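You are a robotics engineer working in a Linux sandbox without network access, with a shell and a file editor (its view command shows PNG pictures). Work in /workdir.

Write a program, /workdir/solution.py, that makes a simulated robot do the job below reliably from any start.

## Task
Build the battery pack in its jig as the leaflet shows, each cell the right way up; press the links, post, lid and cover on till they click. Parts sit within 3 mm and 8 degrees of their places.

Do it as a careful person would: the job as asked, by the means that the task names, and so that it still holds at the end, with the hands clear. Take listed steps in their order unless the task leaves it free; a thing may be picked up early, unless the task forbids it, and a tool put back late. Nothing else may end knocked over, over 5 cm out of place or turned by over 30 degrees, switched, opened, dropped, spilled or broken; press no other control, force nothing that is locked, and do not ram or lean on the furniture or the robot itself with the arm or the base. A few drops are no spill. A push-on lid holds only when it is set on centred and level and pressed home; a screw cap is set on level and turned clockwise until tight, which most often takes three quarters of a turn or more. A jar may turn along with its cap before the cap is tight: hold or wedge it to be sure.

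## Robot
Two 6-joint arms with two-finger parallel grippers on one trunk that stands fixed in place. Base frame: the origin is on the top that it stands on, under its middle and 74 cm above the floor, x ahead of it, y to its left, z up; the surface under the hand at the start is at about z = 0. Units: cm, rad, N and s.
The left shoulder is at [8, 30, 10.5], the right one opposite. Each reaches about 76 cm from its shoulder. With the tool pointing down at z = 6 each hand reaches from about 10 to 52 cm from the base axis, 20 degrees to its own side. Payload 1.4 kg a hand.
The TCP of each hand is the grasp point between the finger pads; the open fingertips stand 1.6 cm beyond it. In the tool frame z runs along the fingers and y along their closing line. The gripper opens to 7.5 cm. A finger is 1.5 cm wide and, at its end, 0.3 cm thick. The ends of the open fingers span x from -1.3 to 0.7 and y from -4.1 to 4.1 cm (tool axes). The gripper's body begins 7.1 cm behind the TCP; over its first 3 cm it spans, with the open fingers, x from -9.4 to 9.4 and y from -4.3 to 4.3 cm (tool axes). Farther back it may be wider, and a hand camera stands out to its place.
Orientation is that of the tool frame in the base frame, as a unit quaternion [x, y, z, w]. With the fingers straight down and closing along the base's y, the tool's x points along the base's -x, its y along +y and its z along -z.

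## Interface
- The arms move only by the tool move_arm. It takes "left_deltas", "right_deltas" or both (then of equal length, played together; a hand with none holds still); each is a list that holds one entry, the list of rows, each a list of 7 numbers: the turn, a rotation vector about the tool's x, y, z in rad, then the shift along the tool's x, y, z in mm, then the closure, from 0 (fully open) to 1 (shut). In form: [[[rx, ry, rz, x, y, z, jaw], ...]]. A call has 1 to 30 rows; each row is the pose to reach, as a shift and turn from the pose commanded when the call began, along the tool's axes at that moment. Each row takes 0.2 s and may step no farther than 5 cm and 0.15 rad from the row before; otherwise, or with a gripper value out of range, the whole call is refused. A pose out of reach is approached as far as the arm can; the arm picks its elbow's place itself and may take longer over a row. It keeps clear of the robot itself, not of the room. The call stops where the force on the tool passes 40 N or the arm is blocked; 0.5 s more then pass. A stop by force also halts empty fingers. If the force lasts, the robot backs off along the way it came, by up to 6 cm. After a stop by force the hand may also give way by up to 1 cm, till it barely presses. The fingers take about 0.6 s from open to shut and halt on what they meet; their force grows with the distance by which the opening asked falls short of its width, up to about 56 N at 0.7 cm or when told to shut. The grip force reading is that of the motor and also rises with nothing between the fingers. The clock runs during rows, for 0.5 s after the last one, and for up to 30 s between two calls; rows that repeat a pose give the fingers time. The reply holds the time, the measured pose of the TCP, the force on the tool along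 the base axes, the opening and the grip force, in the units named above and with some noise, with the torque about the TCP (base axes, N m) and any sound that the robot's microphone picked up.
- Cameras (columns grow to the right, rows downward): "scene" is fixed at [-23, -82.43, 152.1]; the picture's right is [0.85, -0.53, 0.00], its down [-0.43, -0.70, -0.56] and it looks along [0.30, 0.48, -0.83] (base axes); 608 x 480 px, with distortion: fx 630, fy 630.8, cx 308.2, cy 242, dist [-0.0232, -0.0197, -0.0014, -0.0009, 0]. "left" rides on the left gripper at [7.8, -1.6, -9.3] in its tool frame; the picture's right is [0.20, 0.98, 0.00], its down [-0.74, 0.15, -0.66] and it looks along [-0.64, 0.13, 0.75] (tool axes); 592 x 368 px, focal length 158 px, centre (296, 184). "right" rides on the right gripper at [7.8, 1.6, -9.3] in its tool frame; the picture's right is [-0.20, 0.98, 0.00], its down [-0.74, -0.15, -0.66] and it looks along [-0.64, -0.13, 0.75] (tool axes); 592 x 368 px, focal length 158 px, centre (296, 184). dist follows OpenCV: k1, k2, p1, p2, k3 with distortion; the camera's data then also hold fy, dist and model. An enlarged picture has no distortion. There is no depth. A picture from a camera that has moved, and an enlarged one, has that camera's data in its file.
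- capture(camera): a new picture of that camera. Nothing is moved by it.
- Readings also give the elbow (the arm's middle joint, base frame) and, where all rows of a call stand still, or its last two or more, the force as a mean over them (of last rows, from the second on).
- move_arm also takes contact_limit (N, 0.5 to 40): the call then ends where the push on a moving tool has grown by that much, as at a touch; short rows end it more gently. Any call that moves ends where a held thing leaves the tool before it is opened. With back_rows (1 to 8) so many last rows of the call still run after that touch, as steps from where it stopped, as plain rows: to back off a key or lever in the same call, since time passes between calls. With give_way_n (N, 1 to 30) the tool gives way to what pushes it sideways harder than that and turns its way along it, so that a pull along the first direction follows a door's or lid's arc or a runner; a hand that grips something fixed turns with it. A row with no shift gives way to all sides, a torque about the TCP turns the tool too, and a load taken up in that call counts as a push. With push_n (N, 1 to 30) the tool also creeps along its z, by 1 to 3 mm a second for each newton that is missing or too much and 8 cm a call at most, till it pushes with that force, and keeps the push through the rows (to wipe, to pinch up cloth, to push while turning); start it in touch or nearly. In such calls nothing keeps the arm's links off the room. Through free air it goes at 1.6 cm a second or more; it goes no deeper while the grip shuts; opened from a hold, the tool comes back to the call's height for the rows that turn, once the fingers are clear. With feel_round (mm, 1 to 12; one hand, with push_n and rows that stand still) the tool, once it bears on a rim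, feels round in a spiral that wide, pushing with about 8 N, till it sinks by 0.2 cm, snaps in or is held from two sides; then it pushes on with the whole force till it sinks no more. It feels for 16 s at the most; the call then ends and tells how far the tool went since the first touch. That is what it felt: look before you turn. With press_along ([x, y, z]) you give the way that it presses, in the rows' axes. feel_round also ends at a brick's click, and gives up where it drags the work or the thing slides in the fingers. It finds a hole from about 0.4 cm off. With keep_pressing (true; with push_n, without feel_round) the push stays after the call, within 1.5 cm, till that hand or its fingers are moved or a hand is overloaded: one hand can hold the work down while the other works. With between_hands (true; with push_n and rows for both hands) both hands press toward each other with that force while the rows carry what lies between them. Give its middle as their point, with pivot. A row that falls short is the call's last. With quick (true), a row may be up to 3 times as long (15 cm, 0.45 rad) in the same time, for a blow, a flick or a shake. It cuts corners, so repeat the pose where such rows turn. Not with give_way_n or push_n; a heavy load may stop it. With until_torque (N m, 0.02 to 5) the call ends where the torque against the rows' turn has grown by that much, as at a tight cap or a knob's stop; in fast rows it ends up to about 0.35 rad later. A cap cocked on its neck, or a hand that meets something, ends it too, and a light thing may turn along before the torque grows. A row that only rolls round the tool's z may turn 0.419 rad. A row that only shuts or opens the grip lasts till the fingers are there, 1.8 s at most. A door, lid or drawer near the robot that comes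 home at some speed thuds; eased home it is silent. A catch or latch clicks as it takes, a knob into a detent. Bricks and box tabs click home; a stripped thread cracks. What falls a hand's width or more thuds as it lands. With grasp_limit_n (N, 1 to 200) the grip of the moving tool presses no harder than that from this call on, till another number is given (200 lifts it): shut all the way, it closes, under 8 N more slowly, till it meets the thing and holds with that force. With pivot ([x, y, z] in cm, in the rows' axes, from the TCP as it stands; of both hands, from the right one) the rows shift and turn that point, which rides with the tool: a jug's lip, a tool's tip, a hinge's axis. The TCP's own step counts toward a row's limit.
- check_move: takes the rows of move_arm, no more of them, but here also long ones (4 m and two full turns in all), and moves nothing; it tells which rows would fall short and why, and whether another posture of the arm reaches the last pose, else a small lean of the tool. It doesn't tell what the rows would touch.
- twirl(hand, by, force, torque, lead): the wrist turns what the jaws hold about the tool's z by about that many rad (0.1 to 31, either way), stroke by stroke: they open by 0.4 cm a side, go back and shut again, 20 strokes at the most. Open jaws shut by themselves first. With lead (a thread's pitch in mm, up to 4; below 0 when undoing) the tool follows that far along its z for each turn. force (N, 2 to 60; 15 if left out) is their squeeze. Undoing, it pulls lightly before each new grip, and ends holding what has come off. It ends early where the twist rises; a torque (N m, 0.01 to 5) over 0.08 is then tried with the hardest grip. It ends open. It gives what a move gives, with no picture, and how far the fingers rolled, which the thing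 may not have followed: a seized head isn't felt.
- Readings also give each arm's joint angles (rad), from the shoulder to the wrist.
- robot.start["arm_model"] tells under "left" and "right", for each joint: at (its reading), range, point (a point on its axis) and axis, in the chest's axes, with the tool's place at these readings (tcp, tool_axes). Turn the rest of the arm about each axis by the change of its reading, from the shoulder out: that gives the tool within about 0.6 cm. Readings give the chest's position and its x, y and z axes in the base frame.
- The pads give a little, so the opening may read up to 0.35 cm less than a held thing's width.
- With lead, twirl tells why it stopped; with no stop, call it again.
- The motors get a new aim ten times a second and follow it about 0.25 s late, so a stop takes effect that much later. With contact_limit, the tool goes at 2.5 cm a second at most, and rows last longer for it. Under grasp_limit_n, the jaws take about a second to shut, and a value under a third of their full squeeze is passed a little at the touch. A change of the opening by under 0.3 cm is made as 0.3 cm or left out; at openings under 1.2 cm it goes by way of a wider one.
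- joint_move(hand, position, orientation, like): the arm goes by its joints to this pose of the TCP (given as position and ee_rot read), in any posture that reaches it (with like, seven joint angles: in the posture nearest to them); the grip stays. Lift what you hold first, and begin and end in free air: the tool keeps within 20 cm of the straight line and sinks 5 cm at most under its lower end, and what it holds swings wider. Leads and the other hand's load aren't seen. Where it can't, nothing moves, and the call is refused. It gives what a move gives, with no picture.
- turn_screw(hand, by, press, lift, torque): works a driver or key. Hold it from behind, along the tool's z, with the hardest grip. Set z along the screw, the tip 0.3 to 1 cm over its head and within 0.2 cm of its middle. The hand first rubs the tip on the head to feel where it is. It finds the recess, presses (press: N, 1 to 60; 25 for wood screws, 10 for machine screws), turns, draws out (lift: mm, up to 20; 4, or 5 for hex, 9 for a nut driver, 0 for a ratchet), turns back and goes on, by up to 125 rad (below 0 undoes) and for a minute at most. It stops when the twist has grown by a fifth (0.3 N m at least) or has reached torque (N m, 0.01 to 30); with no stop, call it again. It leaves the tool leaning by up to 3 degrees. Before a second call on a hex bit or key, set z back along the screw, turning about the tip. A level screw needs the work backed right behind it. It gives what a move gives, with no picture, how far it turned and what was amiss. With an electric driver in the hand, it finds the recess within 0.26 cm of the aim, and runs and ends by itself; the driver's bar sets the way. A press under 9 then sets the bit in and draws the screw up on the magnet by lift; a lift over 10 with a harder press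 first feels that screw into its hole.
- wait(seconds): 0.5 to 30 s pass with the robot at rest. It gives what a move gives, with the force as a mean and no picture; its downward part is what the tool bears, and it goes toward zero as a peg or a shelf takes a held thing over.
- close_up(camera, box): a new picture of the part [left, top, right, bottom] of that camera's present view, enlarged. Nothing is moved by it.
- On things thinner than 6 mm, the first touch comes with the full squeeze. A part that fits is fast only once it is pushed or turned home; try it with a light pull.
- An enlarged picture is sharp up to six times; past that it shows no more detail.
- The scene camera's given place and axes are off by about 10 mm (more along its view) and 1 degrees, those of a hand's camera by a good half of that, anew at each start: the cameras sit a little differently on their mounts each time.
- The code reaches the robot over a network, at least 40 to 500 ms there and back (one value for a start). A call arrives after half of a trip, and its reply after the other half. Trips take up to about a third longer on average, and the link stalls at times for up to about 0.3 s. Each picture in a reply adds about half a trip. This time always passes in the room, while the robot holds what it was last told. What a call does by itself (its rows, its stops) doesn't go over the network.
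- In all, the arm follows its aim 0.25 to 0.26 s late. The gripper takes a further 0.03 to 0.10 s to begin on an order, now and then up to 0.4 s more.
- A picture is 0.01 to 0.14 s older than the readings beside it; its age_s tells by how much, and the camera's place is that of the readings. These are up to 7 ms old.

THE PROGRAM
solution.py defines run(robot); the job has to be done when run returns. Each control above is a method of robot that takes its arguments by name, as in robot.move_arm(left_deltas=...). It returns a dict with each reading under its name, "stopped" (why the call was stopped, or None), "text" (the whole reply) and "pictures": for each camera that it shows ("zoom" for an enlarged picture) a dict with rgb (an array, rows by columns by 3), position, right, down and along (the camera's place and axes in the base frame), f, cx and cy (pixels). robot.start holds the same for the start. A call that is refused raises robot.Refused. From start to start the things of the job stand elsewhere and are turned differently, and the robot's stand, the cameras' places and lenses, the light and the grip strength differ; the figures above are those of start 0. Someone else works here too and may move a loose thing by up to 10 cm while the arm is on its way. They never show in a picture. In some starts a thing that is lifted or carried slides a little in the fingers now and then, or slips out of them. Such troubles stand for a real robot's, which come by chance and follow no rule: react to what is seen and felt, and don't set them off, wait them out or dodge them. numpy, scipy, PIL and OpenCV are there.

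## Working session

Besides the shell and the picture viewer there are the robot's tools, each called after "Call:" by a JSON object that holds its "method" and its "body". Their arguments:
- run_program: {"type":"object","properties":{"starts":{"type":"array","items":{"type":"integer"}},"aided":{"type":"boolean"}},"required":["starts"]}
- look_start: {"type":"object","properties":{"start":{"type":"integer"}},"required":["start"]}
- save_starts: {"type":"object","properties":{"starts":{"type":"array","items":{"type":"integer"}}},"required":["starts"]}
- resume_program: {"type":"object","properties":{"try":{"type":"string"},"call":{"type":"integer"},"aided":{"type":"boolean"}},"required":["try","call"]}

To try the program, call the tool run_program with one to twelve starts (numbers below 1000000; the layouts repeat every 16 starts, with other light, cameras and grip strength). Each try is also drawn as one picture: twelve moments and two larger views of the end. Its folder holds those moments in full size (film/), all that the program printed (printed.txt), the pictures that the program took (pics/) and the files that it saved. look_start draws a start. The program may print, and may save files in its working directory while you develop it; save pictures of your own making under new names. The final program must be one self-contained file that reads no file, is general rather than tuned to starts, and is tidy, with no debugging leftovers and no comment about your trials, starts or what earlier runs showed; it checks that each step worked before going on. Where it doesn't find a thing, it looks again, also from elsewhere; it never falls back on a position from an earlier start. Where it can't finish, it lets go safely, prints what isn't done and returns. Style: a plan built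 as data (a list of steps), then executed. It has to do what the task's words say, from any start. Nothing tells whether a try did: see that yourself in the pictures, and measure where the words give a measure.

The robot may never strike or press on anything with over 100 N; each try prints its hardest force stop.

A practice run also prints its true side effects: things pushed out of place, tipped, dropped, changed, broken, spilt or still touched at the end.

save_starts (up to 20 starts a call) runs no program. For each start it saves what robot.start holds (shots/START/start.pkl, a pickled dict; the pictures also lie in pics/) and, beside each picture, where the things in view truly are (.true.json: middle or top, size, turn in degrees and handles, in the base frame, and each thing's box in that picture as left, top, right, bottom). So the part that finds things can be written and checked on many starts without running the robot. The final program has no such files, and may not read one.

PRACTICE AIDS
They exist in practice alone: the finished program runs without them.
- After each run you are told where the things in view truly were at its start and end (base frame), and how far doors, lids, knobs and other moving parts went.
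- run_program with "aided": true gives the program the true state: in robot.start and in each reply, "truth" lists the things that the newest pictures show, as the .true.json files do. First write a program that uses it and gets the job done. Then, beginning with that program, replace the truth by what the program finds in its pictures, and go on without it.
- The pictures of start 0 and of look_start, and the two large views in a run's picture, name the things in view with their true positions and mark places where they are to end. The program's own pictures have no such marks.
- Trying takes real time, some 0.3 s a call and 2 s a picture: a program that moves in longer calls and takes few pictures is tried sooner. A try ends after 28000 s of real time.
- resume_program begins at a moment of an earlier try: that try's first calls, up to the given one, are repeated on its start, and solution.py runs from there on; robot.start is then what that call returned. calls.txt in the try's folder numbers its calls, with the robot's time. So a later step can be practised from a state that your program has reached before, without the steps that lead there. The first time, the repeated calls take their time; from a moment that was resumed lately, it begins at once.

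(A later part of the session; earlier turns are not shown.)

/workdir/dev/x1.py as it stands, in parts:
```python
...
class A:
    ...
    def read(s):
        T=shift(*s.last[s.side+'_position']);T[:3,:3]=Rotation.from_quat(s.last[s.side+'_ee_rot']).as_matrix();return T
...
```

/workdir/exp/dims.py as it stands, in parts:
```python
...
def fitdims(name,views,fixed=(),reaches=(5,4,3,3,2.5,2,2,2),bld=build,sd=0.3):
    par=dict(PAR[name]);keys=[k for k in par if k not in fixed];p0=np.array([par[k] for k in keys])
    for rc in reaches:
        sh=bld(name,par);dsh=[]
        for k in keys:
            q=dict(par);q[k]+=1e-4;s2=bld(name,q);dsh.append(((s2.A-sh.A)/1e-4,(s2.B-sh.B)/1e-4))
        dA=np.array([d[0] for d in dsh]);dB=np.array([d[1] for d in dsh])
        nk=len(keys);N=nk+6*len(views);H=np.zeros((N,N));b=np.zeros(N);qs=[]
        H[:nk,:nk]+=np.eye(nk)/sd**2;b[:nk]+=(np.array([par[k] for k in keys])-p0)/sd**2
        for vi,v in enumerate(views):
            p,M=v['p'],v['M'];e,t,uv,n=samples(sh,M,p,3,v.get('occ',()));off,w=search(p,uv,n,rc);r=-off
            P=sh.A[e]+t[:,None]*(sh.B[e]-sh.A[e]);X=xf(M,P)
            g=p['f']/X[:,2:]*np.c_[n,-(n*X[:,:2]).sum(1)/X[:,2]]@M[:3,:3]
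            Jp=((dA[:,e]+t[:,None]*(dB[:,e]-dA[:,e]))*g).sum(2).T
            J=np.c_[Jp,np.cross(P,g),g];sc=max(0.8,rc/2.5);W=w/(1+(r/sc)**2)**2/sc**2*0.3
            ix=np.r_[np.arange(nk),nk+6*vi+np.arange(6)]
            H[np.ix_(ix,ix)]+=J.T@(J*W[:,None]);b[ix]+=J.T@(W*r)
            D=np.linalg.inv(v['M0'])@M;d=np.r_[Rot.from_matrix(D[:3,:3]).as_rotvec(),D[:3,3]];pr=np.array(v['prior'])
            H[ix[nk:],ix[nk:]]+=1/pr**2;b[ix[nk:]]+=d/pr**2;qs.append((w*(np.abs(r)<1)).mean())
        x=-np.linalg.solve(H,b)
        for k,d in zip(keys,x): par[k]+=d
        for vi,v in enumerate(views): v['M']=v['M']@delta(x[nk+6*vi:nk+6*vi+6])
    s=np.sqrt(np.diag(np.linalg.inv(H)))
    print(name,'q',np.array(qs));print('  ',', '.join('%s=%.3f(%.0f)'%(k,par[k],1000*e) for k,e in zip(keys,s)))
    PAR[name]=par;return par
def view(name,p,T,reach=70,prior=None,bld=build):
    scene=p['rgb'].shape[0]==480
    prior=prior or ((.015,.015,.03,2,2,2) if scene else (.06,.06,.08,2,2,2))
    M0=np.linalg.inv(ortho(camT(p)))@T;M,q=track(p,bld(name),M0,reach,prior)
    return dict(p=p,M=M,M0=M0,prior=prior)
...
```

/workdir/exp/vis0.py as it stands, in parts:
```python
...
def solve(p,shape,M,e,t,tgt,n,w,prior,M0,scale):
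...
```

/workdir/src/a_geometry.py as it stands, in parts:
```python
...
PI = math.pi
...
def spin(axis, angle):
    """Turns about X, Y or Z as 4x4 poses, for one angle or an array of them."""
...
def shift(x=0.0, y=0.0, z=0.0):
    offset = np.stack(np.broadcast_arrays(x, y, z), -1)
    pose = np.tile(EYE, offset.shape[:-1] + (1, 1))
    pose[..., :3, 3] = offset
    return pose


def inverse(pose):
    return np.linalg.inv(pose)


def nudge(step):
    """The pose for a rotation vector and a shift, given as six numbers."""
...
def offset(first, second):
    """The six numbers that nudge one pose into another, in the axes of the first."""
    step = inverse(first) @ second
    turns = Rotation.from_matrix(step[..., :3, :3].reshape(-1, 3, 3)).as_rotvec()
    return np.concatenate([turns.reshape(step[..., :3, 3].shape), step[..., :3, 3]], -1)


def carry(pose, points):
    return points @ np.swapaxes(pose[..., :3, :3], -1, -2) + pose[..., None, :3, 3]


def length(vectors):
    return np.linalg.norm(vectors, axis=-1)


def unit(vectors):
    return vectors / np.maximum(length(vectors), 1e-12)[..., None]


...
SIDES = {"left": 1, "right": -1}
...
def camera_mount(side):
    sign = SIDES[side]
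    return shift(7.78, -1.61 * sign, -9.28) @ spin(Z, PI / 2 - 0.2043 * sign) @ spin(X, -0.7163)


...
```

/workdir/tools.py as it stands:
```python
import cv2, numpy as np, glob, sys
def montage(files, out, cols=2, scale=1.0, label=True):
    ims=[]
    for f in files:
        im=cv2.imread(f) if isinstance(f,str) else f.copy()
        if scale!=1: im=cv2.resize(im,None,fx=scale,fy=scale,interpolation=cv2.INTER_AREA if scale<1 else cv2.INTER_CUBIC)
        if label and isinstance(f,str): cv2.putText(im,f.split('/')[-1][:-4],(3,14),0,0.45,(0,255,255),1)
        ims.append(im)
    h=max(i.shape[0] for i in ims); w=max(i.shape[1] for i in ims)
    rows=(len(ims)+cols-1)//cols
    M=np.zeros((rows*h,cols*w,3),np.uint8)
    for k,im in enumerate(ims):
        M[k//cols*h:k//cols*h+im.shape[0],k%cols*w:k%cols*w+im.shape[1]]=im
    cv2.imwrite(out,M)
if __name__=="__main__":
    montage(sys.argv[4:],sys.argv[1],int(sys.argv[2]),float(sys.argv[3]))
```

View /workdir/tmp/a.png

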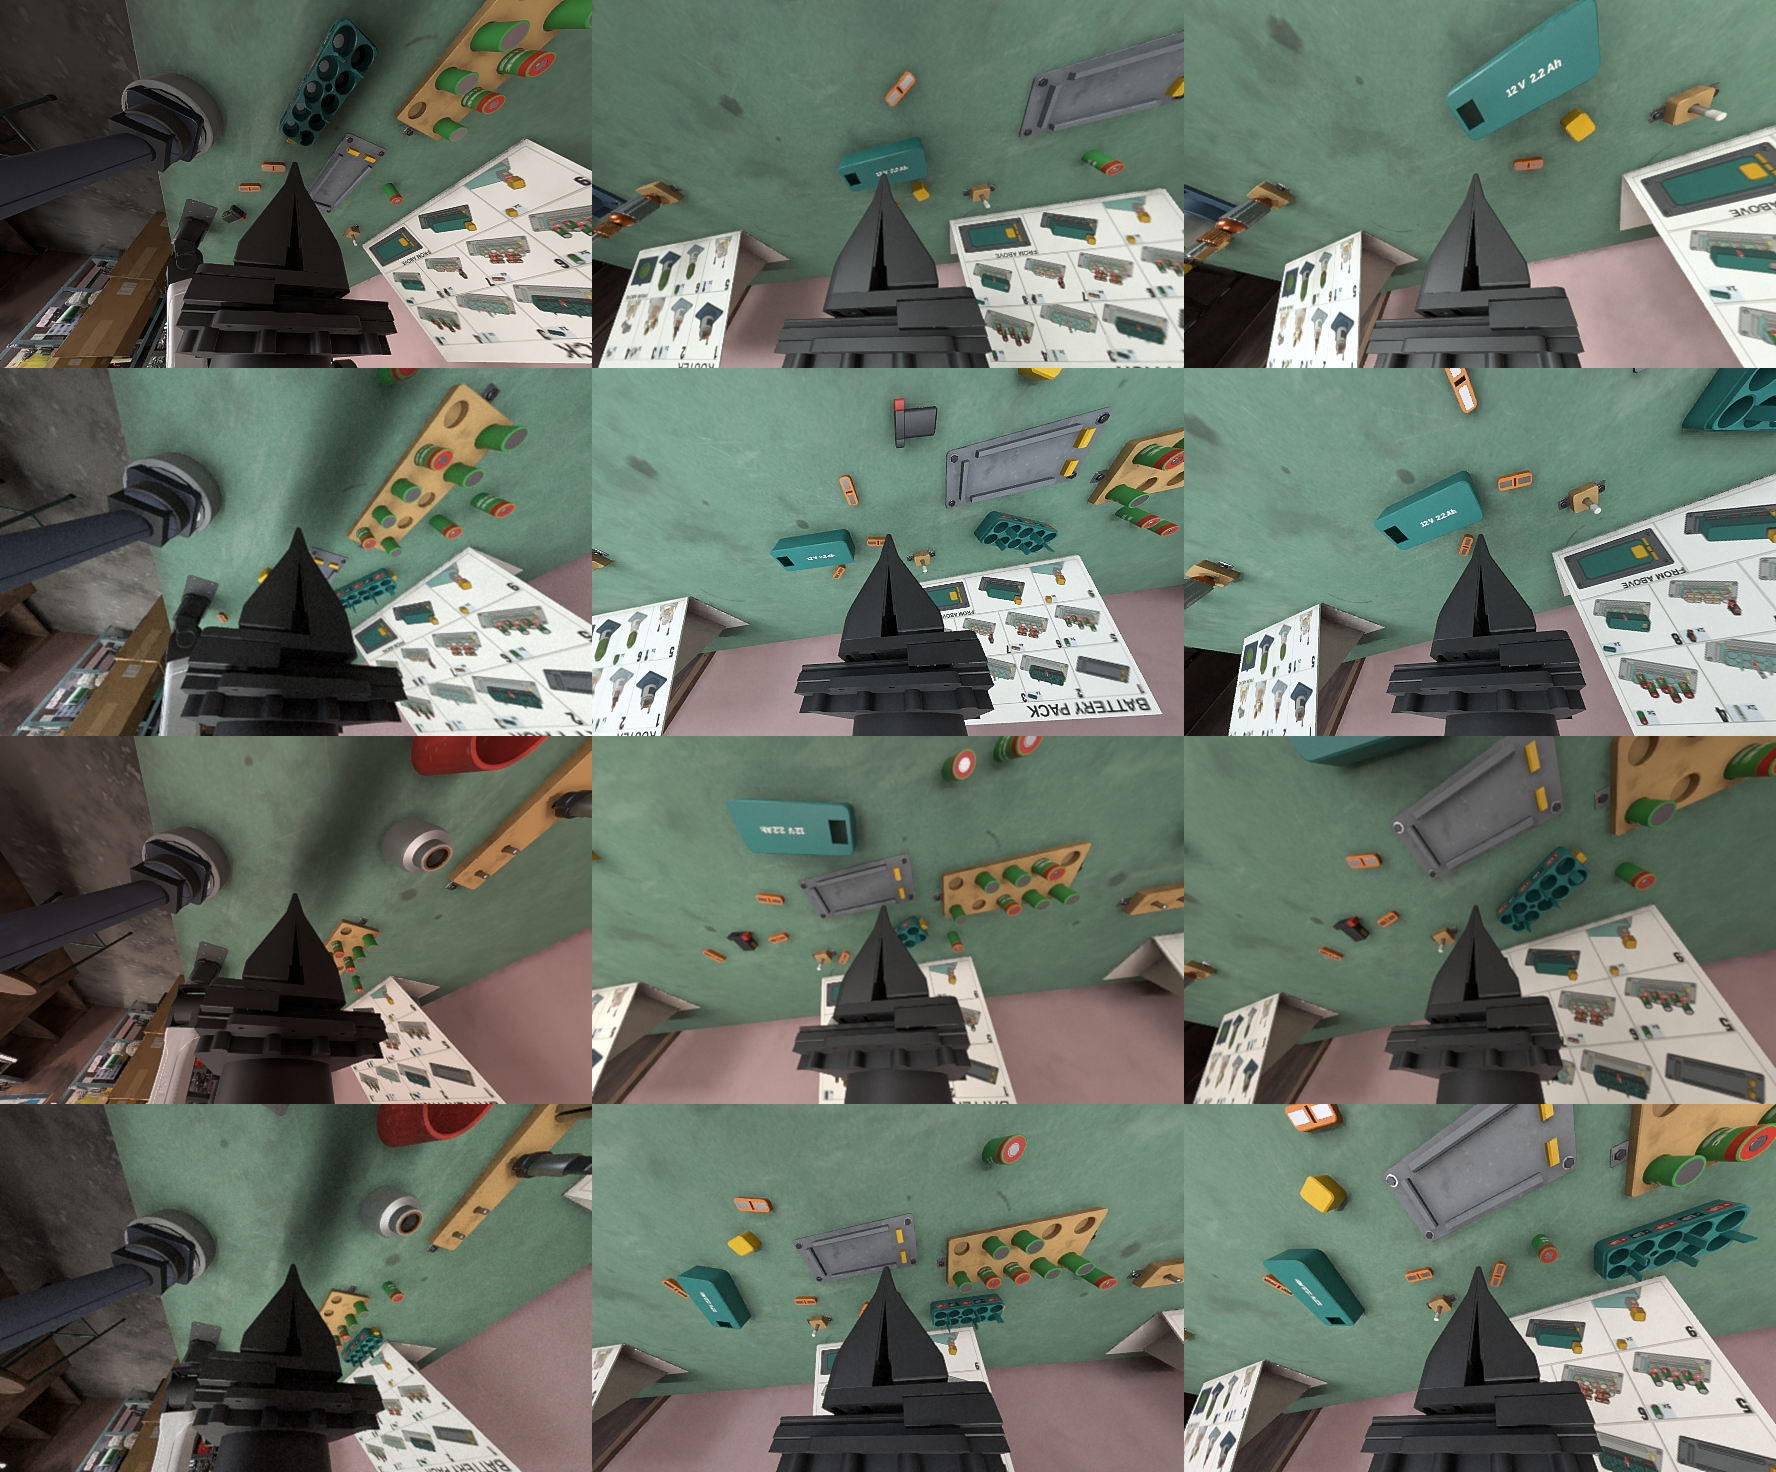

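View /workdir/tmp/b.png

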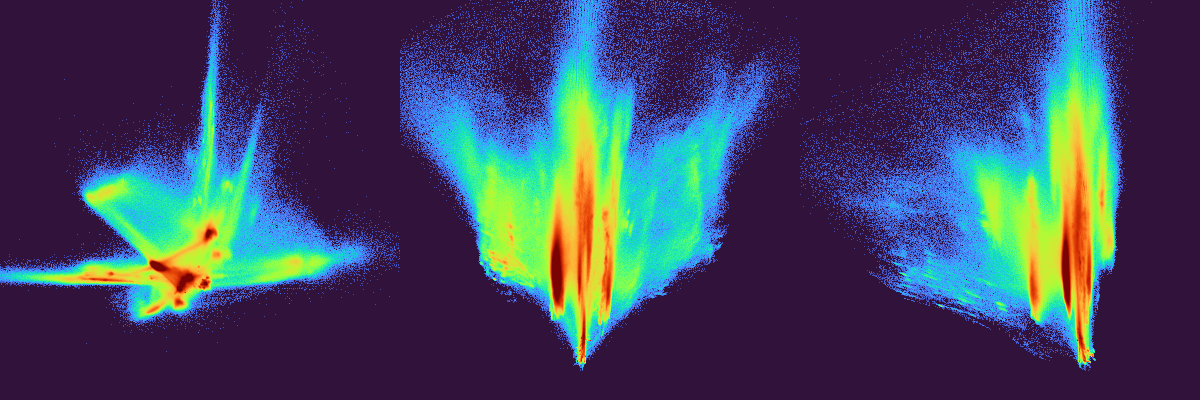

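```bash
cd /workdir/src; cat > b_shapes.py <<'E'


# ---------------------------------------------------------------- shapes

def slab(size_x, size_y, radius, levels, x=0.0, y=0.0):
    """Outlines of a rounded box, one for each level (height, inset)."""
    arc = (np.arange(4)[:, None] + np.linspace(0, 1, 5)).ravel() * PI / 2
    corners = np.repeat([[1, 1], [-1, 1], [-1, -1], [1, -1]], 5, 0) * [size_x / 2 - radius, size_y / 2 - radius]
    return np.array([np.c_[corners + [x, y] + (radius - inset) * np.c_[np.cos(arc), np.sin(arc)], np.full(20, z)]
                     for z, inset in levels])


def rod(radius, levels, x=0.0, y=0.0, sides=32):
    arc = (np.arange(sides) + 0.5) * 2 * PI / sides
    ring = np.c_[np.cos(arc), np.sin(arc)] * 1.003
    return np.array([np.c_[[x, y] + (radius - inset) * ring, np.full(sides, z)] for z, inset in levels])


def block(*levels):
    """Rectangular outlines, one for each level (x0, x1, y0, y1, height)."""
    return np.array([[[x1, y1, z], [x0, y1, z], [x0, y0, z], [x1, y0, z]] for x0, x1, y0, y1, z in levels], float)


def box(x0, x1, y0, y1, *heights):
    return block(*[(x0, x1, y0, y1, z) for z in heights])


def plain(*heights):
    return [(z, 0.0) for z in heights]


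def facing(outline):
    centred = outline - outline.mean(0)
    return unit(np.cross(centred, np.roll(centred, -1, 0)).sum(0))


@dataclass
class Solid:
    """A convex body through a stack of outlines."""
    paint: str
    outlines: np.ndarray
    creases: bool = False
    foot: bool = True

    def __post_init__(self):
        here, ahead = self.outlines, np.roll(self.outlines, -1, 1)
        self.walls = unit(np.cross(ahead[:-1] - here[:-1] + ahead[1:] - here[1:], here[1:] - here[:-1]))
        self.up = facing(here[0])
        self.normals = np.r_[self.walls.reshape(-1, 3), [-self.up, self.up]]
        self.depths = (self.normals * np.r_[here[:-1].reshape(-1, 3), here[[0, -1], 0]]).sum(1)
        self.corners = here.reshape(-1, 3)

    def edges(self):
        """Rows of start, end, the normals on both sides, and whether it shows as a crease."""
        here, ahead = self.outlines, np.roll(self.outlines, -1, 1)
        cap = np.tile(self.up, (1, here.shape[1], 1))
        faces, first = np.concatenate([-cap, self.walls, cap]), 0 if self.foot else 1
        level = np.dstack([here[first:], ahead[first:], faces[first:-1], faces[first + 1:]])
        rising = np.dstack([here[:-1], here[1:], np.roll(self.walls, 1, 1), self.walls])
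        rows = np.concatenate([level, rising]).reshape(-1, 12)
        return np.c_[rows, ((rows[:, 6:9] * rows[:, 9:]).sum(1) < 0.87) & self.creases]

    def triangles(self):
        here, ahead = self.outlines, np.roll(self.outlines, -1, 1)
        hubs = np.broadcast_to(here.mean(1, keepdims=True), here.shape)
        sets = [(here[:-1], ahead[:-1], ahead[1:]), (here[:-1], ahead[1:], here[1:]),
                (hubs[0], ahead[0], here[0]), (hubs[-1], here[-1], ahead[-1])]
        return np.concatenate([np.stack(corners, -2).reshape(-1, 3, 3) for corners in sets])

    def contains(self, points, margin=0.0):
        return (points @ self.normals.T < self.depths + margin).all(-1)

    def hides(self, points, eye, margin):
        room = self.depths + margin - points @ self.normals.T
        rate = (eye - points) @ self.normals.T
        with np.errstate(all="ignore"):
            reach = room / rate
        enter, leave = np.where(rate < 0, reach, -1).max(1), np.where(rate > 0, reach, 1).min(1)
        return (enter < leave) & (leave * length(eye - points) > 0.03)


@dataclass
class Mark:
    """A flat convex patch: a label, or the mouth of a hole."""
    paint: str
    outline: np.ndarray

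    def __post_init__(self):
        self.outline = self.outline.reshape(-1, 3)
        self.up = facing(self.outline)

    def edges(self):
        ups = np.tile(self.up, (len(self.outline), 2))
        return np.c_[self.outline, np.roll(self.outline, -1, 0), ups, np.ones(len(ups))]

    def covers(self, points):
        inward = np.cross(self.up, np.roll(self.outline, -1, 0) - self.outline)
        inside = (points @ inward.T > (inward * self.outline).sum(1)).all(1)
        return inside & (np.abs((points - self.outline[0]) @ self.up) < 0.1)


def scatter(triangles, count):
    """Evenly spread points on triangles, with their normals, triangle numbers and area each."""
    across = np.cross(triangles[:, 1] - triangles[:, 0], triangles[:, 2] - triangles[:, 0])
    total = np.cumsum(length(across) / 2)
    index = np.searchsorted(total, (np.arange(count) + 0.5) / count * total[-1])
    u, v = np.sqrt(np.arange(count) * 0.7548777 % 1), np.arange(count) * 0.5698403 % 1
    points = np.einsum("kn,nkj->nj", [1 - u, u * (1 - v), u * v], triangles[index])
    return points, unit(across)[index], index, total[-1] / count


class Shape:
    """What a thing looks like: its edges, and spots of paint all over its surface."""

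    def __init__(self, *pieces):
        self.solids = [piece for piece in pieces if isinstance(piece, Solid)]
        self.edges = np.concatenate([piece.edges() for piece in pieces])
        self.corners = np.concatenate([solid.corners for solid in self.solids])
        self.middle = (self.corners.min(0) + self.corners.max(0)) / 2
        self.radius = length(self.corners - self.middle).max()
        triangles = [solid.triangles() for solid in self.solids]
        spots, normals, index, self.spot_area = scatter(np.concatenate(triangles), int(300 + 130 * self.radius))
        paints = np.repeat([solid.paint for solid in self.solids], [len(t) for t in triangles]).astype(object)[index]
        for piece in pieces:
            if isinstance(piece, Mark):
                paints[piece.covers(spots)] = piece.paint
        shown = ~np.any([solid.contains(spots + 0.02 * normals) for solid in self.solids], 0) & (paints != "any")
        self.spots, self.normals, self.paints = spots[shown], normals[shown], paints[shown]

    def hides(self, points, eye, margin=-0.015):
        """Which points this shape hides from the eye, all in its own axes."""
        near = length(np.cross(unit(points - eye), self.middle - eye)) < self.radius + 1
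        hidden = np.zeros(len(points), bool)
        if near.any():
            hidden[near] = np.any([solid.hides(points[near], eye, margin) for solid in self.solids], 0)
        return hidden
E
cat > c_parts.py <<'E'


# ---------------------------------------------------------------- the parts

HOLES = [((column - 2) * 2.7, row * 1.3) for column in range(5) for row in (1, -1)]
LINK_FINS = [(-1.35, 1.3), (-1.35, -1.3), (4.05, 1.3), (4.05, -1.3)]
POST_FIN, SENSOR_HOLE = (-5.4, 0.0), (1.35, 0.0)


def base_shape():
    fin = block((-0.125, 0.125, -0.5, 0.5, 3.0), (-0.125, 0.125, -0.5, 0.5, 5.2), (-0.075, 0.075, -0.45, 0.45, 5.4))
    fins = [shift(*at) for at in LINK_FINS] + [shift(*POST_FIN) @ spin(Z, PI / 2)]
    labels = [spin(Z, turn) @ shift(2.484 * k, -2.8) @ spin(X, PI / 2) for k in range(-2, 3) for turn in (0, PI)]
    return Shape(Solid("teal", slab(13.9, 5.6, 0.92, plain(0.16, 2.47)), creases=True),
                 Solid("teal", slab(13.5, 5.2, 0.7, plain(2.47, 3.0)), creases=True, foot=False),
                 Solid("yellow", box(-7.7, -6.85, -0.7, 0.7, 0.2, 2.0), creases=True),
                 *[Solid("teal", carry(pose, fin), foot=False) for pose in fins],
                 *[Mark("teal", rod(1.162, plain(2.96), *at)) for at in HOLES],
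                 Mark("teal", rod(0.442, plain(2.96), *SENSOR_HOLE)),
                 *[Mark("any", carry(pose, box(-1, 1, 1.28, 2.07, 0))) for pose in labels])


def jig_shape():
    def rail(paint, turn, start, end, inner):
        levels = [(start, end, inner + cut, inner + 0.81, z) for cut, z in ((0, 0.2), (0, 1.0), (0.2, 1.2))]
        return Solid(paint, carry(spin(Z, turn), block(*levels)), creases=True)
    return Shape(Solid("steel", slab(19.55, 8.77, 0.48, plain(0.03, 0.16))),
                 rail("steel", 0, -6, 6, 2.855), rail("steel", PI, -6, 6, 2.855), rail("steel", -PI / 2, -2.8, 2.8, 7),
                 rail("yellow", PI / 2, 0.8, 2.8, 7), rail("yellow", PI / 2, -2.8, -0.8, 7),
                 *[Solid("any", rod(0.48, plain(0.3, 0.6), x, y, sides=6)) for x in (-8.9, 8.9) for y in (-3.41, 3.41)])


def rack_shape():
    return Shape(Solid("wood", slab(20.8, 9.2, 0.42, plain(0, 1.25)), creases=True),
                 *[Solid("any", box(x - 0.8, x + 0.8, -0.88, 0.88, 0, 0.15)) for x in (-11.2, 11.2)],
                 *[Mark("any", rod(1.195, plain(1.25), 4.2 * k, y)) for k in range(-2, 3) for y in (-2.7, 2.7)])


def stand_shape():
    return Shape(Solid("wood", slab(3.22, 3.22, 0.42, plain(0, 1.45)), creases=True),
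                 Solid("metal", box(-3.2, 3.2, -0.88, 0.88, 0, 0.12)), Mark("any", rod(0.477, plain(1.45))),
                 *[Solid("any", rod(0.47, plain(0.22, 0.55), x, sides=6)) for x in (-2.5, 2.5)])


def sensor_shape():
    return Shape(Solid("metal", rod(0.4, [(0, 0.08), (0.08, 0), (2.9, 0)]), creases=True),
                 Solid("white", rod(0.4, [(2.9, 0), (4.12, 0), (4.2, 0.08)]), foot=False))


def cell_shape():
    return Shape(Solid("green", rod(1.1, [(0, 0.05), (0.05, 0), (3.38, 0)]), creases=False),
                 Solid("red", rod(1.102, plain(3.38, 4.1)), creases=True),
                 Solid("green", rod(1.1, [(4.1, 0), (4.25, 0), (4.3, 0.05)]), foot=False),
                 Mark("red", rod(0.96, plain(4.3))), Mark("metal", rod(0.455, plain(4.33))),
                 Mark("metal", rod(0.9, plain(0))[:, ::-1]))


def link_shape():
    return Shape(Solid("orange", slab(4.4, 1.6, 0.5, [(0, 0), (0.9, 0), (0.94, 0.04)])),
                 Mark("any", box(-0.156, 0.156, -0.537, 0.537, 0.94)),
                 *[Mark("metal", box(x - 0.796, x + 0.796, -0.398, 0.398, 0.98)) for x in (-1.2, 1.2)])


def post_shape():
    return Shape(Solid("black", slab(2.0, 2.6, 0.35, [(0.95, 0), (4.44, 0), (4.6, 0.16)]), foot=False),
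                 Solid("black", box(-1, 1, -1.3, 1.3, 0, 0.95)),
                 Solid("black", slab(1.6, 0.95, 0.15, plain(0, 0.95), y=1.725)),
                 Solid("red", slab(1.6, 0.95, 0.15, plain(0, 0.95), y=-1.725)))


def lid_shape():
    return Shape(Solid("teal", slab(14.1, 5.75, 0.93, [(0, 0), (3.45, 0), (3.6, 0.15)])),
                 Mark("hole", box(-6.46, -4.38, -1.32, 1.32, 3.6)))


def cover_shape():
    return Shape(Solid("yellow", slab(2.53, 3.13, 0.53, [(0, 0), (2.08, 0), (2.2, 0.12)])))


def finger_solids(gap):
    """Both fingers at this opening, in the tool's axes."""
    root = block((-8.4, 0.65, 0.3, 2.45, -5.2), (-2.9, 0.65, 0, 0.7, -0.7))
    tip = block((-2.9, 0.65, 0, 0.7, -0.7), (-0.75, 0.65, 0, 0.3, 1.6))
    return [Solid("black", side) for outlines in (root, tip) for side in
            (outlines + [0, gap / 2, 0], (outlines[:, ::-1] + [0, gap / 2, 0]) * [1, -1, 1])]
E
cat > d_vision.py <<'E'


# ---------------------------------------------------------------- vision

# For each paint: its palest and deepest tint (log of red and of blue over green), the
# scatter of the tint, and the range of its log brightness against the table's.
PAINTS = {
    "teal": ((-0.55, -0.07), (-1.5, -0.12), 0.07, (-2.2, 0.5)),
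    "green": ((-0.45, -0.55), (-0.85, -0.8), 0.1, (-1.8, 0.5)),
    "wood": ((0.2, -0.33), (0.36, -0.7), 0.04, (-1.0, 0.7)),
    "yellow": ((0.18, -0.7), (0.27, -2.1), 0.045, (-1.3, 0.7)),
    "orange": ((0.4, -0.55), (0.68, -1.5), 0.06, (-1.2, 0.6)),
    "red": ((0.6, -0.08), (1.6, -0.25), 0.1, (-1.6, 0.4)),
    "steel": ((0.0, 0.02), (-0.04, 0.14), 0.04, (-0.9, 0.5)),
    "metal": ((0.0, 0.0), (-0.03, 0.1), 0.05, (-1.0, 1.2)),
    "white": ((0.0, 0.0), (0.05, -0.08), 0.04, (0.1, 1.2)),
    "black": ((0.0, 0.0), (-0.1, -0.03), 0.06, (-3.0, -0.4)),
    "hole": ((0.0, 0.0), (-0.6, -0.1), 0.15, (-4.0, -1.4)),
}
RANDOM = np.random.default_rng(0)


def tints(rgb):
    logs = np.log(cv2.GaussianBlur(rgb.astype(np.float32), (0, 0), 0.7) + 6)
    return np.dstack([logs[..., 0] - logs[..., 1], logs[..., 2] - logs[..., 1], logs.mean(2)])


def paint_distance(tint, pale, deep, spread, brightness):
    along = np.float32(deep) - np.float32(pale)
    away = tint[..., :2] - np.float32(pale)
    away -= np.clip(away @ along / (along @ along + 1e-9), 0, 1)[..., None] * along
    outside = tint[..., 2] - np.clip(tint[..., 2], *brightness)
    return np.sqrt((away[..., 0] ** 2 + away[..., 1] ** 2) / spread ** 2 + (outside / 0.12) ** 2)


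class Picture:
    """One picture of a hand camera; all poses given to it are in the camera's axes."""

    def __init__(self, data, balance, table):
        self.rgb, self.focal = data["rgb"], data["f"]
        self.centre = np.array([data["cx"], data["cy"]]) - 0.5
        self.size = np.array(self.rgb.shape[1::-1])
        self.smooth = cv2.GaussianBlur(self.rgb.astype(np.float32), (0, 0), 0.7)
        self.tint = tints(self.rgb) - np.float32(balance)
        self.off_table = paint_distance(self.tint, table * 0.85, table * 1.3, 0.04, (-1.4, 0.6))
        self.covered = np.zeros(self.rgb.shape[:2], bool)
        self.scores = {}

    def project(self, points):
        return self.focal * points[..., :2] / np.maximum(points[..., 2:], 0.5) + self.centre

    def rays(self, pixels):
        return np.c_[(pixels - self.centre) / self.focal, np.ones(len(pixels))]

    def inside(self, pixels, border=0):
        return ((pixels >= border) & (pixels <= self.size - 1 - border)).all(-1)

    def index(self, pixels):
        pixels = np.clip(np.rint(pixels), 0, self.size - 1).astype(int)
        return pixels[..., 1], pixels[..., 0]

    def mask(self, placed, grow=0):
        """The pixels that shapes at these poses take up."""
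        mask = np.zeros(self.rgb.shape[:2], np.uint8)
        for shape, pose in placed:
            for solid in shape.solids:
                corners = carry(pose, solid.corners)
                if (corners[:, 2] > 1).any():
                    hull = cv2.convexHull(np.rint(self.project(corners)).astype(np.int32))
                    cv2.fillConvexPoly(mask, hull, 1)
                    cv2.polylines(mask, [hull], True, 1, 1 + 2 * int(grow))
        return mask > 0

    def score(self, paint):
        """From 1 where a pixel shows this paint to -1 where it does not."""
        if paint not in self.scores:
            distance = paint_distance(self.tint, *PAINTS[paint])
            self.scores[paint] = np.clip(np.minimum(3, self.off_table) - distance, -1, 1) * ~self.covered
        return self.scores[paint]

    def paint_match(self, shape, poses, chosen=slice(None)):
        """For each pose, the area in pixels that shows the right paint less the area that does not,
        and the whole area in view. A shape's rarer paints count more."""
        spots, paints = carry(poses, shape.spots[chosen]), shape.paints[chosen]
        normals = shape.normals[chosen] @ np.swapaxes(poses[..., :3, :3], -1, -2)
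        pixels = self.project(spots)
        rows, columns = self.index(pixels)
        area = np.maximum(-(spots * normals).sum(-1), 0) / np.maximum(spots[..., 2], 2) ** 3
        area *= shape.spot_area * self.focal ** 2 * (self.inside(pixels) & ~self.covered[rows, columns])
        match = whole = np.zeros(poses.shape[:-2])
        for paint in set(paints):
            some = paints == paint
            weight = area[..., some] * (1 if paint == shape.solids[0].paint else 2)
            match = match + (weight * self.score(paint)[rows[..., some], columns[..., some]]).sum(-1)
            whole = whole + weight.sum(-1)
        return match, whole

    def climb(self, shape, poses, steps, chosen=slice(None), tries=48, rounds=9):
        """Random search from each pose for the best match of paint; steps holds, for each, a matrix
        that turns unit noise into a likely nudge."""
        count = np.arange(len(poses))
        noise = np.zeros((len(poses), 6))
        scale = 30 / max(self.paint_match(shape, poses, chosen)[1].max(), 30)
        for size in np.geomspace(1.3, 0.06, rounds):
            trial = noise[:, None] + size * RANDOM.normal(size=(len(poses), tries, 6)) * (np.arange(tries) > 0)[:, None]
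            moved = poses[:, None] @ nudge(trial @ np.swapaxes(steps, 1, 2))
            match = self.paint_match(shape, moved, chosen)[0]
            best = (match * scale - 0.25 * (trial ** 2).sum(-1)).argmax(1)
            noise = trial[count, best]
        return moved[count, best], match[count, best]

    def unhidden(self, shape, pose, points, others):
        seen = ~shape.hides(points, inverse(pose)[:3, 3])
        for other, other_pose in others:
            back = inverse(other_pose)
            seen[seen] = ~other.hides(carry(back @ pose, points[seen]), back[:3, 3], 0.01)
        return seen

    def outline(self, shape, pose, others, spacing=4.0):
        """Points along the shape's visible edges, with the edges' directions."""
        edges = shape.edges
        toward = inverse(pose)[:3, 3] - edges[:, :3]
        one, other = (toward * edges[:, 6:9]).sum(1) > 0, (toward * edges[:, 9:12]).sum(1) > 0
        edges = edges[(one != other) | (one & (edges[:, 12] > 0))]
        spans = length(self.project(carry(pose, edges[:, 3:6])) - self.project(carry(pose, edges[:, :3])))
        ends = np.r_[0, np.cumsum(np.minimum(spans, 1500))]
        marks = np.arange(spacing / 2, ends[-1], spacing)
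        index = np.searchsorted(ends, marks) - 1
        along = edges[index, 3:6] - edges[index, :3]
        points = edges[index, :3] + ((marks - ends[index]) / np.diff(ends)[index])[:, None] * along
        pixels = self.project(carry(pose, points))
        keep = self.inside(pixels, 4) & ~self.covered[self.index(pixels)]
        keep[keep] = self.unhidden(shape, pose, points[keep], others)
        return points[keep], unit(along[keep])

    def nearest_edges(self, pixels, across, reach):
        """How far across each pixel the likeliest edge lies, and how clear it is (0 to 1)."""
        steps = np.arange(-reach - 1, reach + 1.01, 0.5)
        lines = pixels[:, None] + steps[:, None] * across[:, None]
        along = across[:, None, ::-1] * [-1, 1]
        profile = sum(cv2.remap(self.smooth, np.float32(lines + k * along), None, cv2.INTER_LINEAR,
                                borderMode=cv2.BORDER_REPLICATE) for k in (-1.5, 0, 1.5)) / 3
        change = profile[:, 2:] - profile[:, :-2]
        grey = change.mean(2, keepdims=True)
        slope = np.sqrt(grey[..., 0] ** 2 + 2 * ((change - grey) ** 2).sum(2))
        before, here, after, steps = slope[:, :-2], slope[:, 1:-1], slope[:, 2:], steps[2:-2]
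        merit = ((here >= before) & (here > after)) * np.minimum(here, 25) * np.exp(-(steps / reach) ** 2)
        best = np.arange(len(pixels)), merit.argmax(1)
        bend = np.minimum(before[best] - 2 * here[best] + after[best], -1e-6)
        clarity = np.clip((here[best] - 3) / 7, 0, 1) * (merit[best] > 0)
        return steps[best[1]] + np.clip(0.25 * (before[best] - after[best]) / bend, -0.5, 0.5), clarity

    def fit(self, shape, pose, expected, spread, others=()):
        """Draws the shape's edges onto the picture's, from a pose near by. Gives the pose, what the
        picture tells about it (an information matrix) and the share of the edges that were met."""
        prior = np.linalg.inv(spread)
        for turn, reach in enumerate((9, 7, 5, 4, 3, 2.5, 2, 2)):
            if turn % 3 == 0:
                points, along = self.outline(shape, pose, others)
            if len(points) < 12:
                return pose, np.zeros((6, 6)), 0.0
            pixels = self.project(carry(pose, points))
            across = unit(self.project(carry(pose, points + 0.01 * along)) - pixels)[:, ::-1] * [1, -1]
            distance, clarity = self.nearest_edges(pixels, across, reach)
            targets, scale = pixels + across * distance[:, None], max(0.9, reach / 2.5)
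            for _ in range(3):
                seen = carry(pose, points)
                miss = ((self.project(seen) - targets) * across).sum(1)
                pull = np.c_[across, -(across * seen[:, :2]).sum(1) / seen[:, 2]] * self.focal / seen[:, 2:]
                pull = pull @ pose[:3, :3]
                slopes = np.c_[np.cross(points, pull), pull]
                weights = 0.3 * clarity / (scale * (1 + (miss / scale) ** 2)) ** 2
                information = slopes.T @ (slopes * weights[:, None])
                push = slopes.T @ (weights * miss) + prior @ offset(expected, pose)
                pose = pose @ nudge(-np.linalg.solve(information + prior, push))
        return pose, information, float((clarity * (np.abs(miss) < 1.1)).mean())
E
cat > /workdir/dev/common.py <<'E'
import sys,pickle,glob,json,time,os
sys.path.insert(0,'/workdir')
import tools
for _f in sorted(glob.glob('/workdir/src/?_*.py')): exec(compile(open(_f).read(),_f,'exec'))
np.set_printoptions(precision=3,suppress=True,linewidth=200)
def overlay(p,items,k=1,others=()):
    im=cv2.resize(np.ascontiguousarray(p.rgb[:,:,::-1]),None,fx=k,fy=k,interpolation=cv2.INTER_CUBIC)
    for sh,M in items:
        P,_=p.outline(sh,M,others,3)
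        for u,v in np.rint((p.project(carry(M,P))+0.5)*k-0.5).astype(int): im[v,u]=(255,0,255);im[v,u+1]=(255,255,255)
    return im
def fitdims(make,par,views,fixed=(),reaches=(5,4,3,3,2.5,2,2,2),sd=.3,quiet=False):
    """views: dicts p,key,arg,pre(optional pose between key pose and object),others ; poses: dict key->[M,M0,sd6]"""
    views,poses=views;par=dict(par);keys=[k for k in par if k not in fixed];p0=np.array([par[k] for k in keys]);nk=len(keys);pk=list(poses)
    for rc in reaches:
        N=nk+6*len(pk);H=np.zeros((N,N));b=np.zeros(N);qs=[];cache={}
        H[:nk,:nk]+=np.eye(nk)/sd**2;b[:nk]+=(np.array([par[k] for k in keys])-p0)/sd**2
        for v in views:
            a=v.get('arg')
            if a not in cache:
                sh=make(par,a);cache[a]=sh,np.array([(make(dict(par,**{k:par[k]+1e-4}),a).edges[:,:6]-sh.edges[:,:6])/1e-4 for k in keys])
            sh,dE=cache[a];p=v['p'];M=poses[v['key']][0];P,al=p.outline(sh,M,v.get('others',()),3)
            if 'keep' in v: k_=v['keep'](P);P,al=P[k_],al[k_]
            E=sh.edges;D=E[:,3:6]-E[:,:3];t=np.clip(((P[:,None]-E[:,:3])*D).sum(2)/np.maximum((D*D).sum(1),1e-12),0,1)
            e=length(E[:,:3]+t[...,None]*D-P[:,None]).argmin(1);t=t[np.arange(len(P)),e]
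            S=carry(M,P);px=p.project(S);n=unit(p.project(carry(M,P+.01*al))-px)[:,::-1]*[1,-1];off,w=p.nearest_edges(px,n,rc);r=-off
            g=p.focal/S[:,2:]*np.c_[n,-(n*S[:,:2]).sum(1)/S[:,2]]@M[:3,:3]
            J=np.c_[((dE[:,e,:3]+t[:,None]*(dE[:,e,3:]-dE[:,e,:3]))*g).sum(2).T,np.cross(P,g),g];sc=max(.8,rc/2.5);W=w/(1+(r/sc)**2)**2/sc**2*.3
            ix=np.r_[np.arange(nk),nk+6*pk.index(v['key'])+np.arange(6)];H[np.ix_(ix,ix)]+=J.T@(J*W[:,None]);b[ix]+=J.T@(W*r);qs.append((w*(np.abs(r)<1)).mean())
        for i,k in enumerate(pk):
            M,M0,s=poses[k];ix=nk+6*i+np.arange(6);H[ix,ix]+=1/np.array(s)**2;b[ix]+=offset(M0,M)/np.array(s)**2
        x=-np.linalg.solve(H,b)
        for k,d in zip(keys,x): par[k]+=d
        for i,k in enumerate(pk): poses[k][0]=poses[k][0]@nudge(x[nk+6*i:nk+6*i+6])
    s=np.sqrt(np.diag(np.linalg.inv(H)))
    if not quiet: print('q',np.round(np.percentile(qs,[0,10,50,90]),2),', '.join('%s=%.3f(%.0f)'%(k,par[k],1000*e) for k,e in zip(keys,s)))
    return par
E
cat > /workdir/dev/f1.py <<'E'
from common import *
def make(g,gap):
    g=type('G',(),g)
    mid=(g.bm,g.fm,g.im,g.om,g.zm)
    root=block((g.br,g.fr,g.ir,g.orr,-4.0),mid);tip=block(mid,(g.bt,g.ft,0,g.ot,1.6))
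    return Shape(*[Solid("black",s,foot=False) for o in (root,tip) for s in (o+[0,gap/2,0],(o[:,::-1]+[0,gap/2,0])*[1,-1,1])])
par=dict(br=-6.3,fr=.65,ir=.2,orr=1.95,bm=-2.9,fm=.65,im=0,om=.7,zm=-.7,bt=-.75,ft=.65,ot=.3)
views=[];poses={}
for d in sorted(glob.glob('/workdir/runs/012_*')):
    L=pickle.load(open(d+'/log.pkl','rb'))
    for side in SIDES:
        P=[l for l in L if l['side']==side];F=np.array([tints(l['pic']['rgb']) for l in P if l['tag']=='ring'])
        t=np.median(F[:,:184].reshape(-1,3),0);f=np.median(F[:,300:340,270:320].reshape(-1,3),0)
        M0=inverse(camera_mount(side));key=d[-2:]+side
        for l in P[:3]: views.append(dict(p=Picture(l['pic'],[f[0],f[1],t[2]],(t-f)[:2]),key=key,arg=round(l['gap'],1),keep=lambda P:P[:,2]>-3.2))
        v=views[-3];sh=make(par,v['arg']);S=np.diag([.005,.005,.005,.5,.5,.5])
        M,_=v['p'].climb(sh,M0[None],S[None],sh.spots[:,2]>-3);M,H,q=v['p'].fit(sh,M[0],M0,S@S)
        poses[key]=[M,M0,np.diag(S)];print(key,round(q,2),offset(M0,M))
pickle.dump((views,poses),open('/workdir/tmp/f1.pkl','wb'))
tools.montage([overlay(v['p'],[(make(par,v['arg']),poses[v['key']][0])]) for v in views[:6]],'/workdir/tmp/a.png',3)
E
cd /workdir/dev; python3 f1.py
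```

```text
32left 0.48 [-0.003 -0.003  0.     0.521 -0.353 -0.789]
32right 0.43 [-0.001 -0.004  0.001 -0.068 -0.26  -1.312]
34left 0.39 [-0.005 -0.005  0.002  0.808 -0.074 -0.754]
34right 0.46 [ 0.001 -0.004 -0.    -0.048  0.153 -0.474]
36left 0.46 [ 0.002 -0.009 -0.001  0.529 -0.447 -0.356]
36right 0.11 [ 0.    -0.     0.    -0.709  0.585 -0.798]
37left 0.43 [ 0.001 -0.004 -0.    -0.284  0.136  0.185]
37right 0.42 [-0.007 -0.001  0.004  1.116 -0.021 -1.454]
40left 0.4 [ 0.003 -0.005 -0.001  0.405 -0.254  0.176]
40right 0.19 [ 0.    -0.002  0.001 -0.311 -0.305 -0.826]
41left 0.34 [-0.002 -0.004  0.001  0.291 -0.313 -0.232]
41right 0.44 [-0.008 -0.     0.004  0.816  0.137 -1.267]
44left 0.47 [-0.    -0.002 -0.     0.648  0.091 -0.88 ]
44right 0.39 [-0.003 -0.004  0.001  0.631 -0.279 -1.   ]
46left 0.41 [ 0.002 -0.004 -0.005 -0.017 -0.011 -0.327]
46right 0.42 [ 0.003 -0.005 -0.001 -0.615  0.205  0.031]Traceback (most recent call last):
  File "/workdir/dev/f1.py", line 19, in <module>
    pickle.dump((views,poses),open('/workdir/tmp/f1.pkl','wb'))
    ~~~~~~~~~~~^^^^^^^^^^^^^^^^^^^^^^^^^^^^^^^^^^^^^^^^^^^^^^^^
_pickle.PicklingError: Can't pickle <function <lambda> at 0x7fbdeff002c0>: attribute lookup <lambda> on __main__ failed
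```

```bash
cd /workdir/dev; sed -i '/^pickle.dump/d; /^tools.montage/d; s/;print(key,round(q,2),offset(M0,M))//' f1.py; cat >> f1.py <<'E'
good=[v for v in views if v['key'] not in('36right','40right')]
par=fitdims(make,par,(good,poses),fixed=('ft',),reaches=(12,10,8,6,5,4,3,2.5,2,2))
print(np.array([offset(p[1],p[0]) for p in poses.values()]).mean(0),np.array([offset(p[1],p[0]) for p in poses.values()]).std(0))
tools.montage([overlay(v['p'],[(make(par,v['arg']),poses[v['key']][0])]) for v in views[:6]],'/workdir/tmp/a.png',3)
E
python3 f1.py
```

```text
q [0.1  0.14 0.66 0.75] br=-5.505(34), fr=0.807(13), ir=0.267(6), orr=1.770(10), bm=-2.604(14), fm=0.723(9), im=0.038(2), om=0.621(6), zm=-0.882(14), bt=-0.566(14), ot=0.297(4)
[-0.001  0.001  0.002  0.219 -0.071 -0.16 ] [0.006 0.003 0.005 0.45  0.211 0.546]
```

View /workdir/tmp/a.png

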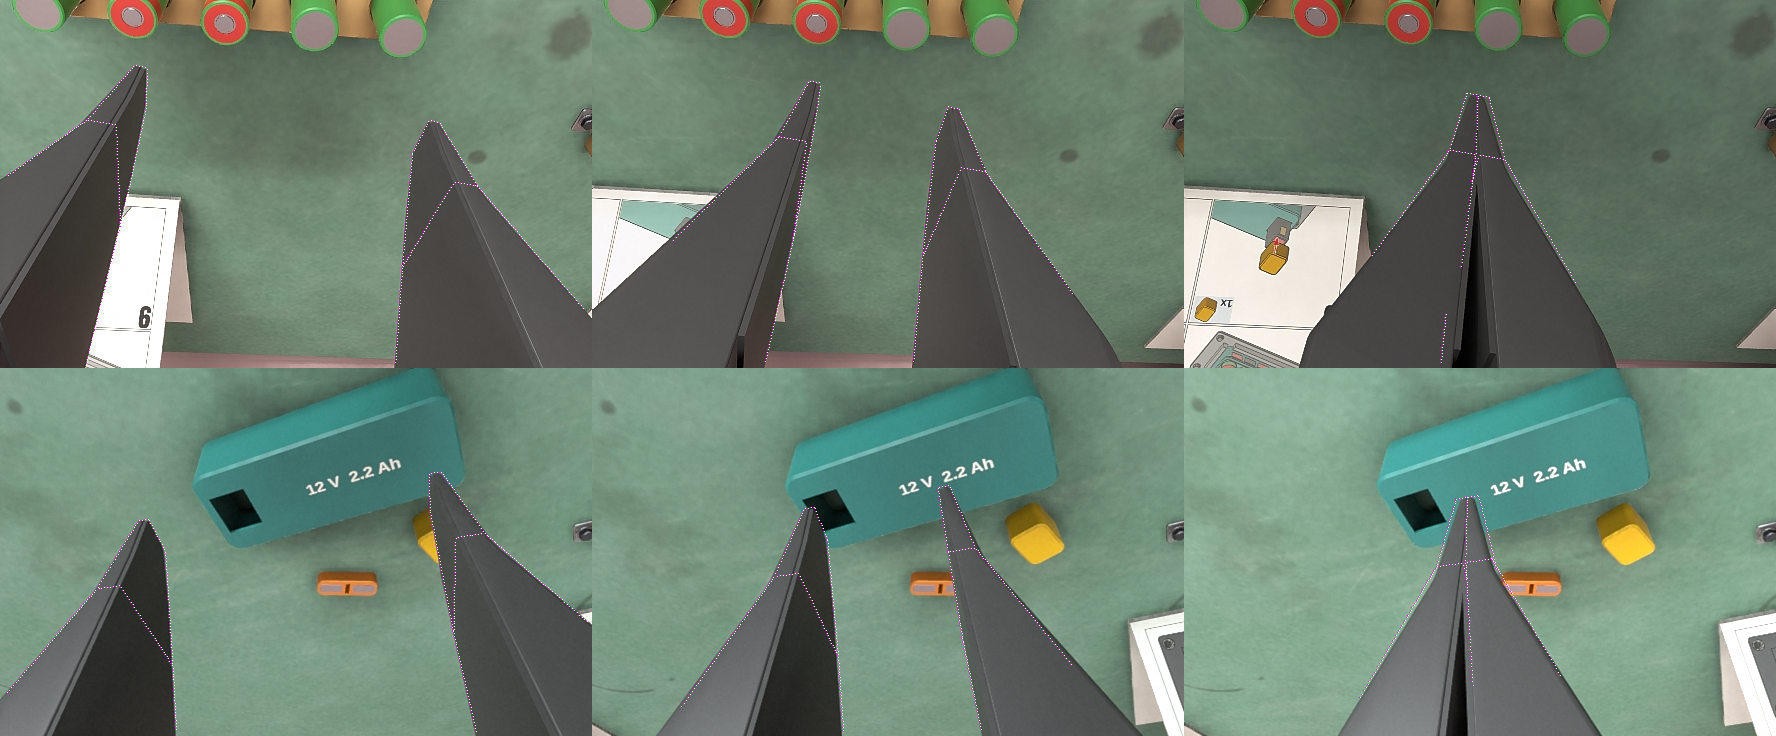

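```bash
cd /workdir; python3 - <<'E'
import re
s=open('src/b_shapes.py').read()
s=s.replace('''    creases: bool = False
    foot: bool = True
''','''    creases: bool = False
    foot: bool = True
    top: bool = True
''').replace('''    """A convex body through a stack of outlines."""''','''    """A convex body through a stack of outlines; without foot or top, that outline draws no edge."""''')
s=s.replace('''        faces, first = np.concatenate([-cap, self.walls, cap]), 0 if self.foot else 1
        level = np.dstack([here[first:], ahead[first:], faces[first:-1], faces[first + 1:]])
''','''        faces = np.concatenate([-cap, self.walls, cap])
        level = np.dstack([here, ahead, faces[:-1], faces[1:]])[1 - self.foot:len(here) - 1 + self.top]
''')
open('src/b_shapes.py','w').write(s)
s=open('src/d_vision.py').read()
s=s.replace('"black": ((0.0, 0.0), (-0.1, -0.03), 0.06, (-3.0, -0.4))','"black": ((0.0, 0.02), (-0.06, -0.03), 0.06, (-3.0, -0.2))')
open('src/d_vision.py','w').write(s)
s=open('dev/f1.py').read()
s=s.replace('Solid("black",s,foot=False) for o in (root,tip)','Solid("black",s,foot=False,top=o is tip) for o in (root,tip)')
s=s.replace("par=dict(br=-6.3,fr=.65,ir=.2,orr=1.95,bm=-2.9,fm=.65,im=0,om=.7,zm=-.7,bt=-.75,ft=.65,ot=.3)","par=dict(br=-5.5,fr=.8,ir=.27,orr=1.77,bm=-2.6,fm=.72,im=0.04,om=.62,zm=-.88,bt=-.57,ft=.65,ot=.3)")
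s=s.replace("poses[key]=[M,M0,np.diag(S)]","poses[key]=[M,M0,np.diag(S)];print(round(q,2),end=' ');v['M1']=M").replace("good=[v for v in views if v['key'] not in('36right','40right')]","good=views").replace("reaches=(12,10,8,6,5,4,3,2.5,2,2)","reaches=(5,4,3,2.5,2,2,2)")
s=s[:s.index('tools.montage')]+'''
print(np.array([offset(v['M1'],poses[v['key']][0]) for v in views if 'M1' in v]))
pickle.dump({k:v[0] for k,v in poses.items()},open('/workdir/tmp/mounts.pkl','wb'))
def body(gap):
    w=gap/2+2.6
    return Shape(Solid('black',box(-8.6,1.0,-w,w,-7.2,-5.0)),Solid('black',box(-9.4,1.3,-4.6,4.6,-10,-6.6)),Solid('black',rod(3.2,plain(-18,-10),-4.4)))
ims=[]
for f,i,key in (('012_start32',7,'32left'),('012_start37',17,'37right'),('012_start44',5,'44left')):
    l=pickle.load(open(f'/workdir/runs/{f}/log.pkl','rb'))[i];p=Picture(l['pic'],[0,0,0],np.zeros(2));ims.append(overlay(p,[(body(0),poses[key][0]),(make(par,0),poses[key][0])]))
for s,side in ((32,'left'),):
    pass
ims+=[overlay(v['p'],[(body(v['arg']),poses[v['key']][0]),(make(par,v['arg']),poses[v['key']][0])]) for v in views[24:27]]
tools.montage(ims,'/workdir/tmp/a.png',3)
'''
open('dev/f1.py','w').write(s)
E
cd dev; python3 f1.py
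```

```text
0.94 0.9 0.91 0.95 0.95 0.95 0.95 0.92 0.96 0.88 0.96 0.94 0.94 0.94 0.9 0.92 q [0.05 0.1  0.88 0.98] br=-5.428(35), fr=0.800(14), ir=0.254(6), orr=1.819(11), bm=-2.851(20), fm=0.702(9), im=0.061(3), om=0.732(6), zm=-1.138(17), bt=-0.578(13), ot=0.285(4)
[-0.002  0.     0.003  0.129 -0.071 -0.105] [0.006 0.004 0.006 0.536 0.255 0.581]
[[ 0.002  0.003  0.004 -0.002  0.016  0.002]
 [-0.002 -0.001 -0.004 -0.002 -0.012 -0.021]
 [ 0.001 -0.     0.003  0.001  0.008 -0.018]
 [ 0.001  0.002  0.001 -0.006  0.003 -0.003]
 [-0.     0.001  0.001 -0.008  0.004  0.003]
 [-0.001 -0.002  0.002 -0.025  0.008  0.005]
 [ 0.003  0.003  0.005  0.008  0.013 -0.026]
 [-0.004  0.002 -0.006  0.011 -0.017 -0.026]
 [ 0.001 -0.     0.001 -0.012  0.007  0.005]
 [-0.001  0.001  0.003 -0.025  0.003  0.014]
 [ 0.002 -0.     0.002 -0.005  0.005 -0.01 ]
 [ 0.     0.002  0.001 -0.009  0.001  0.003]
 [ 0.002  0.003  0.003  0.008  0.01  -0.012]
 [-0.003  0.001 -0.004 -0.005 -0.012 -0.005]
 [ 0.002  0.001  0.006  0.009  0.017 -0.028]
 [-0.003  0.    -0.007  0.005 -0.019 -0.025]]
```

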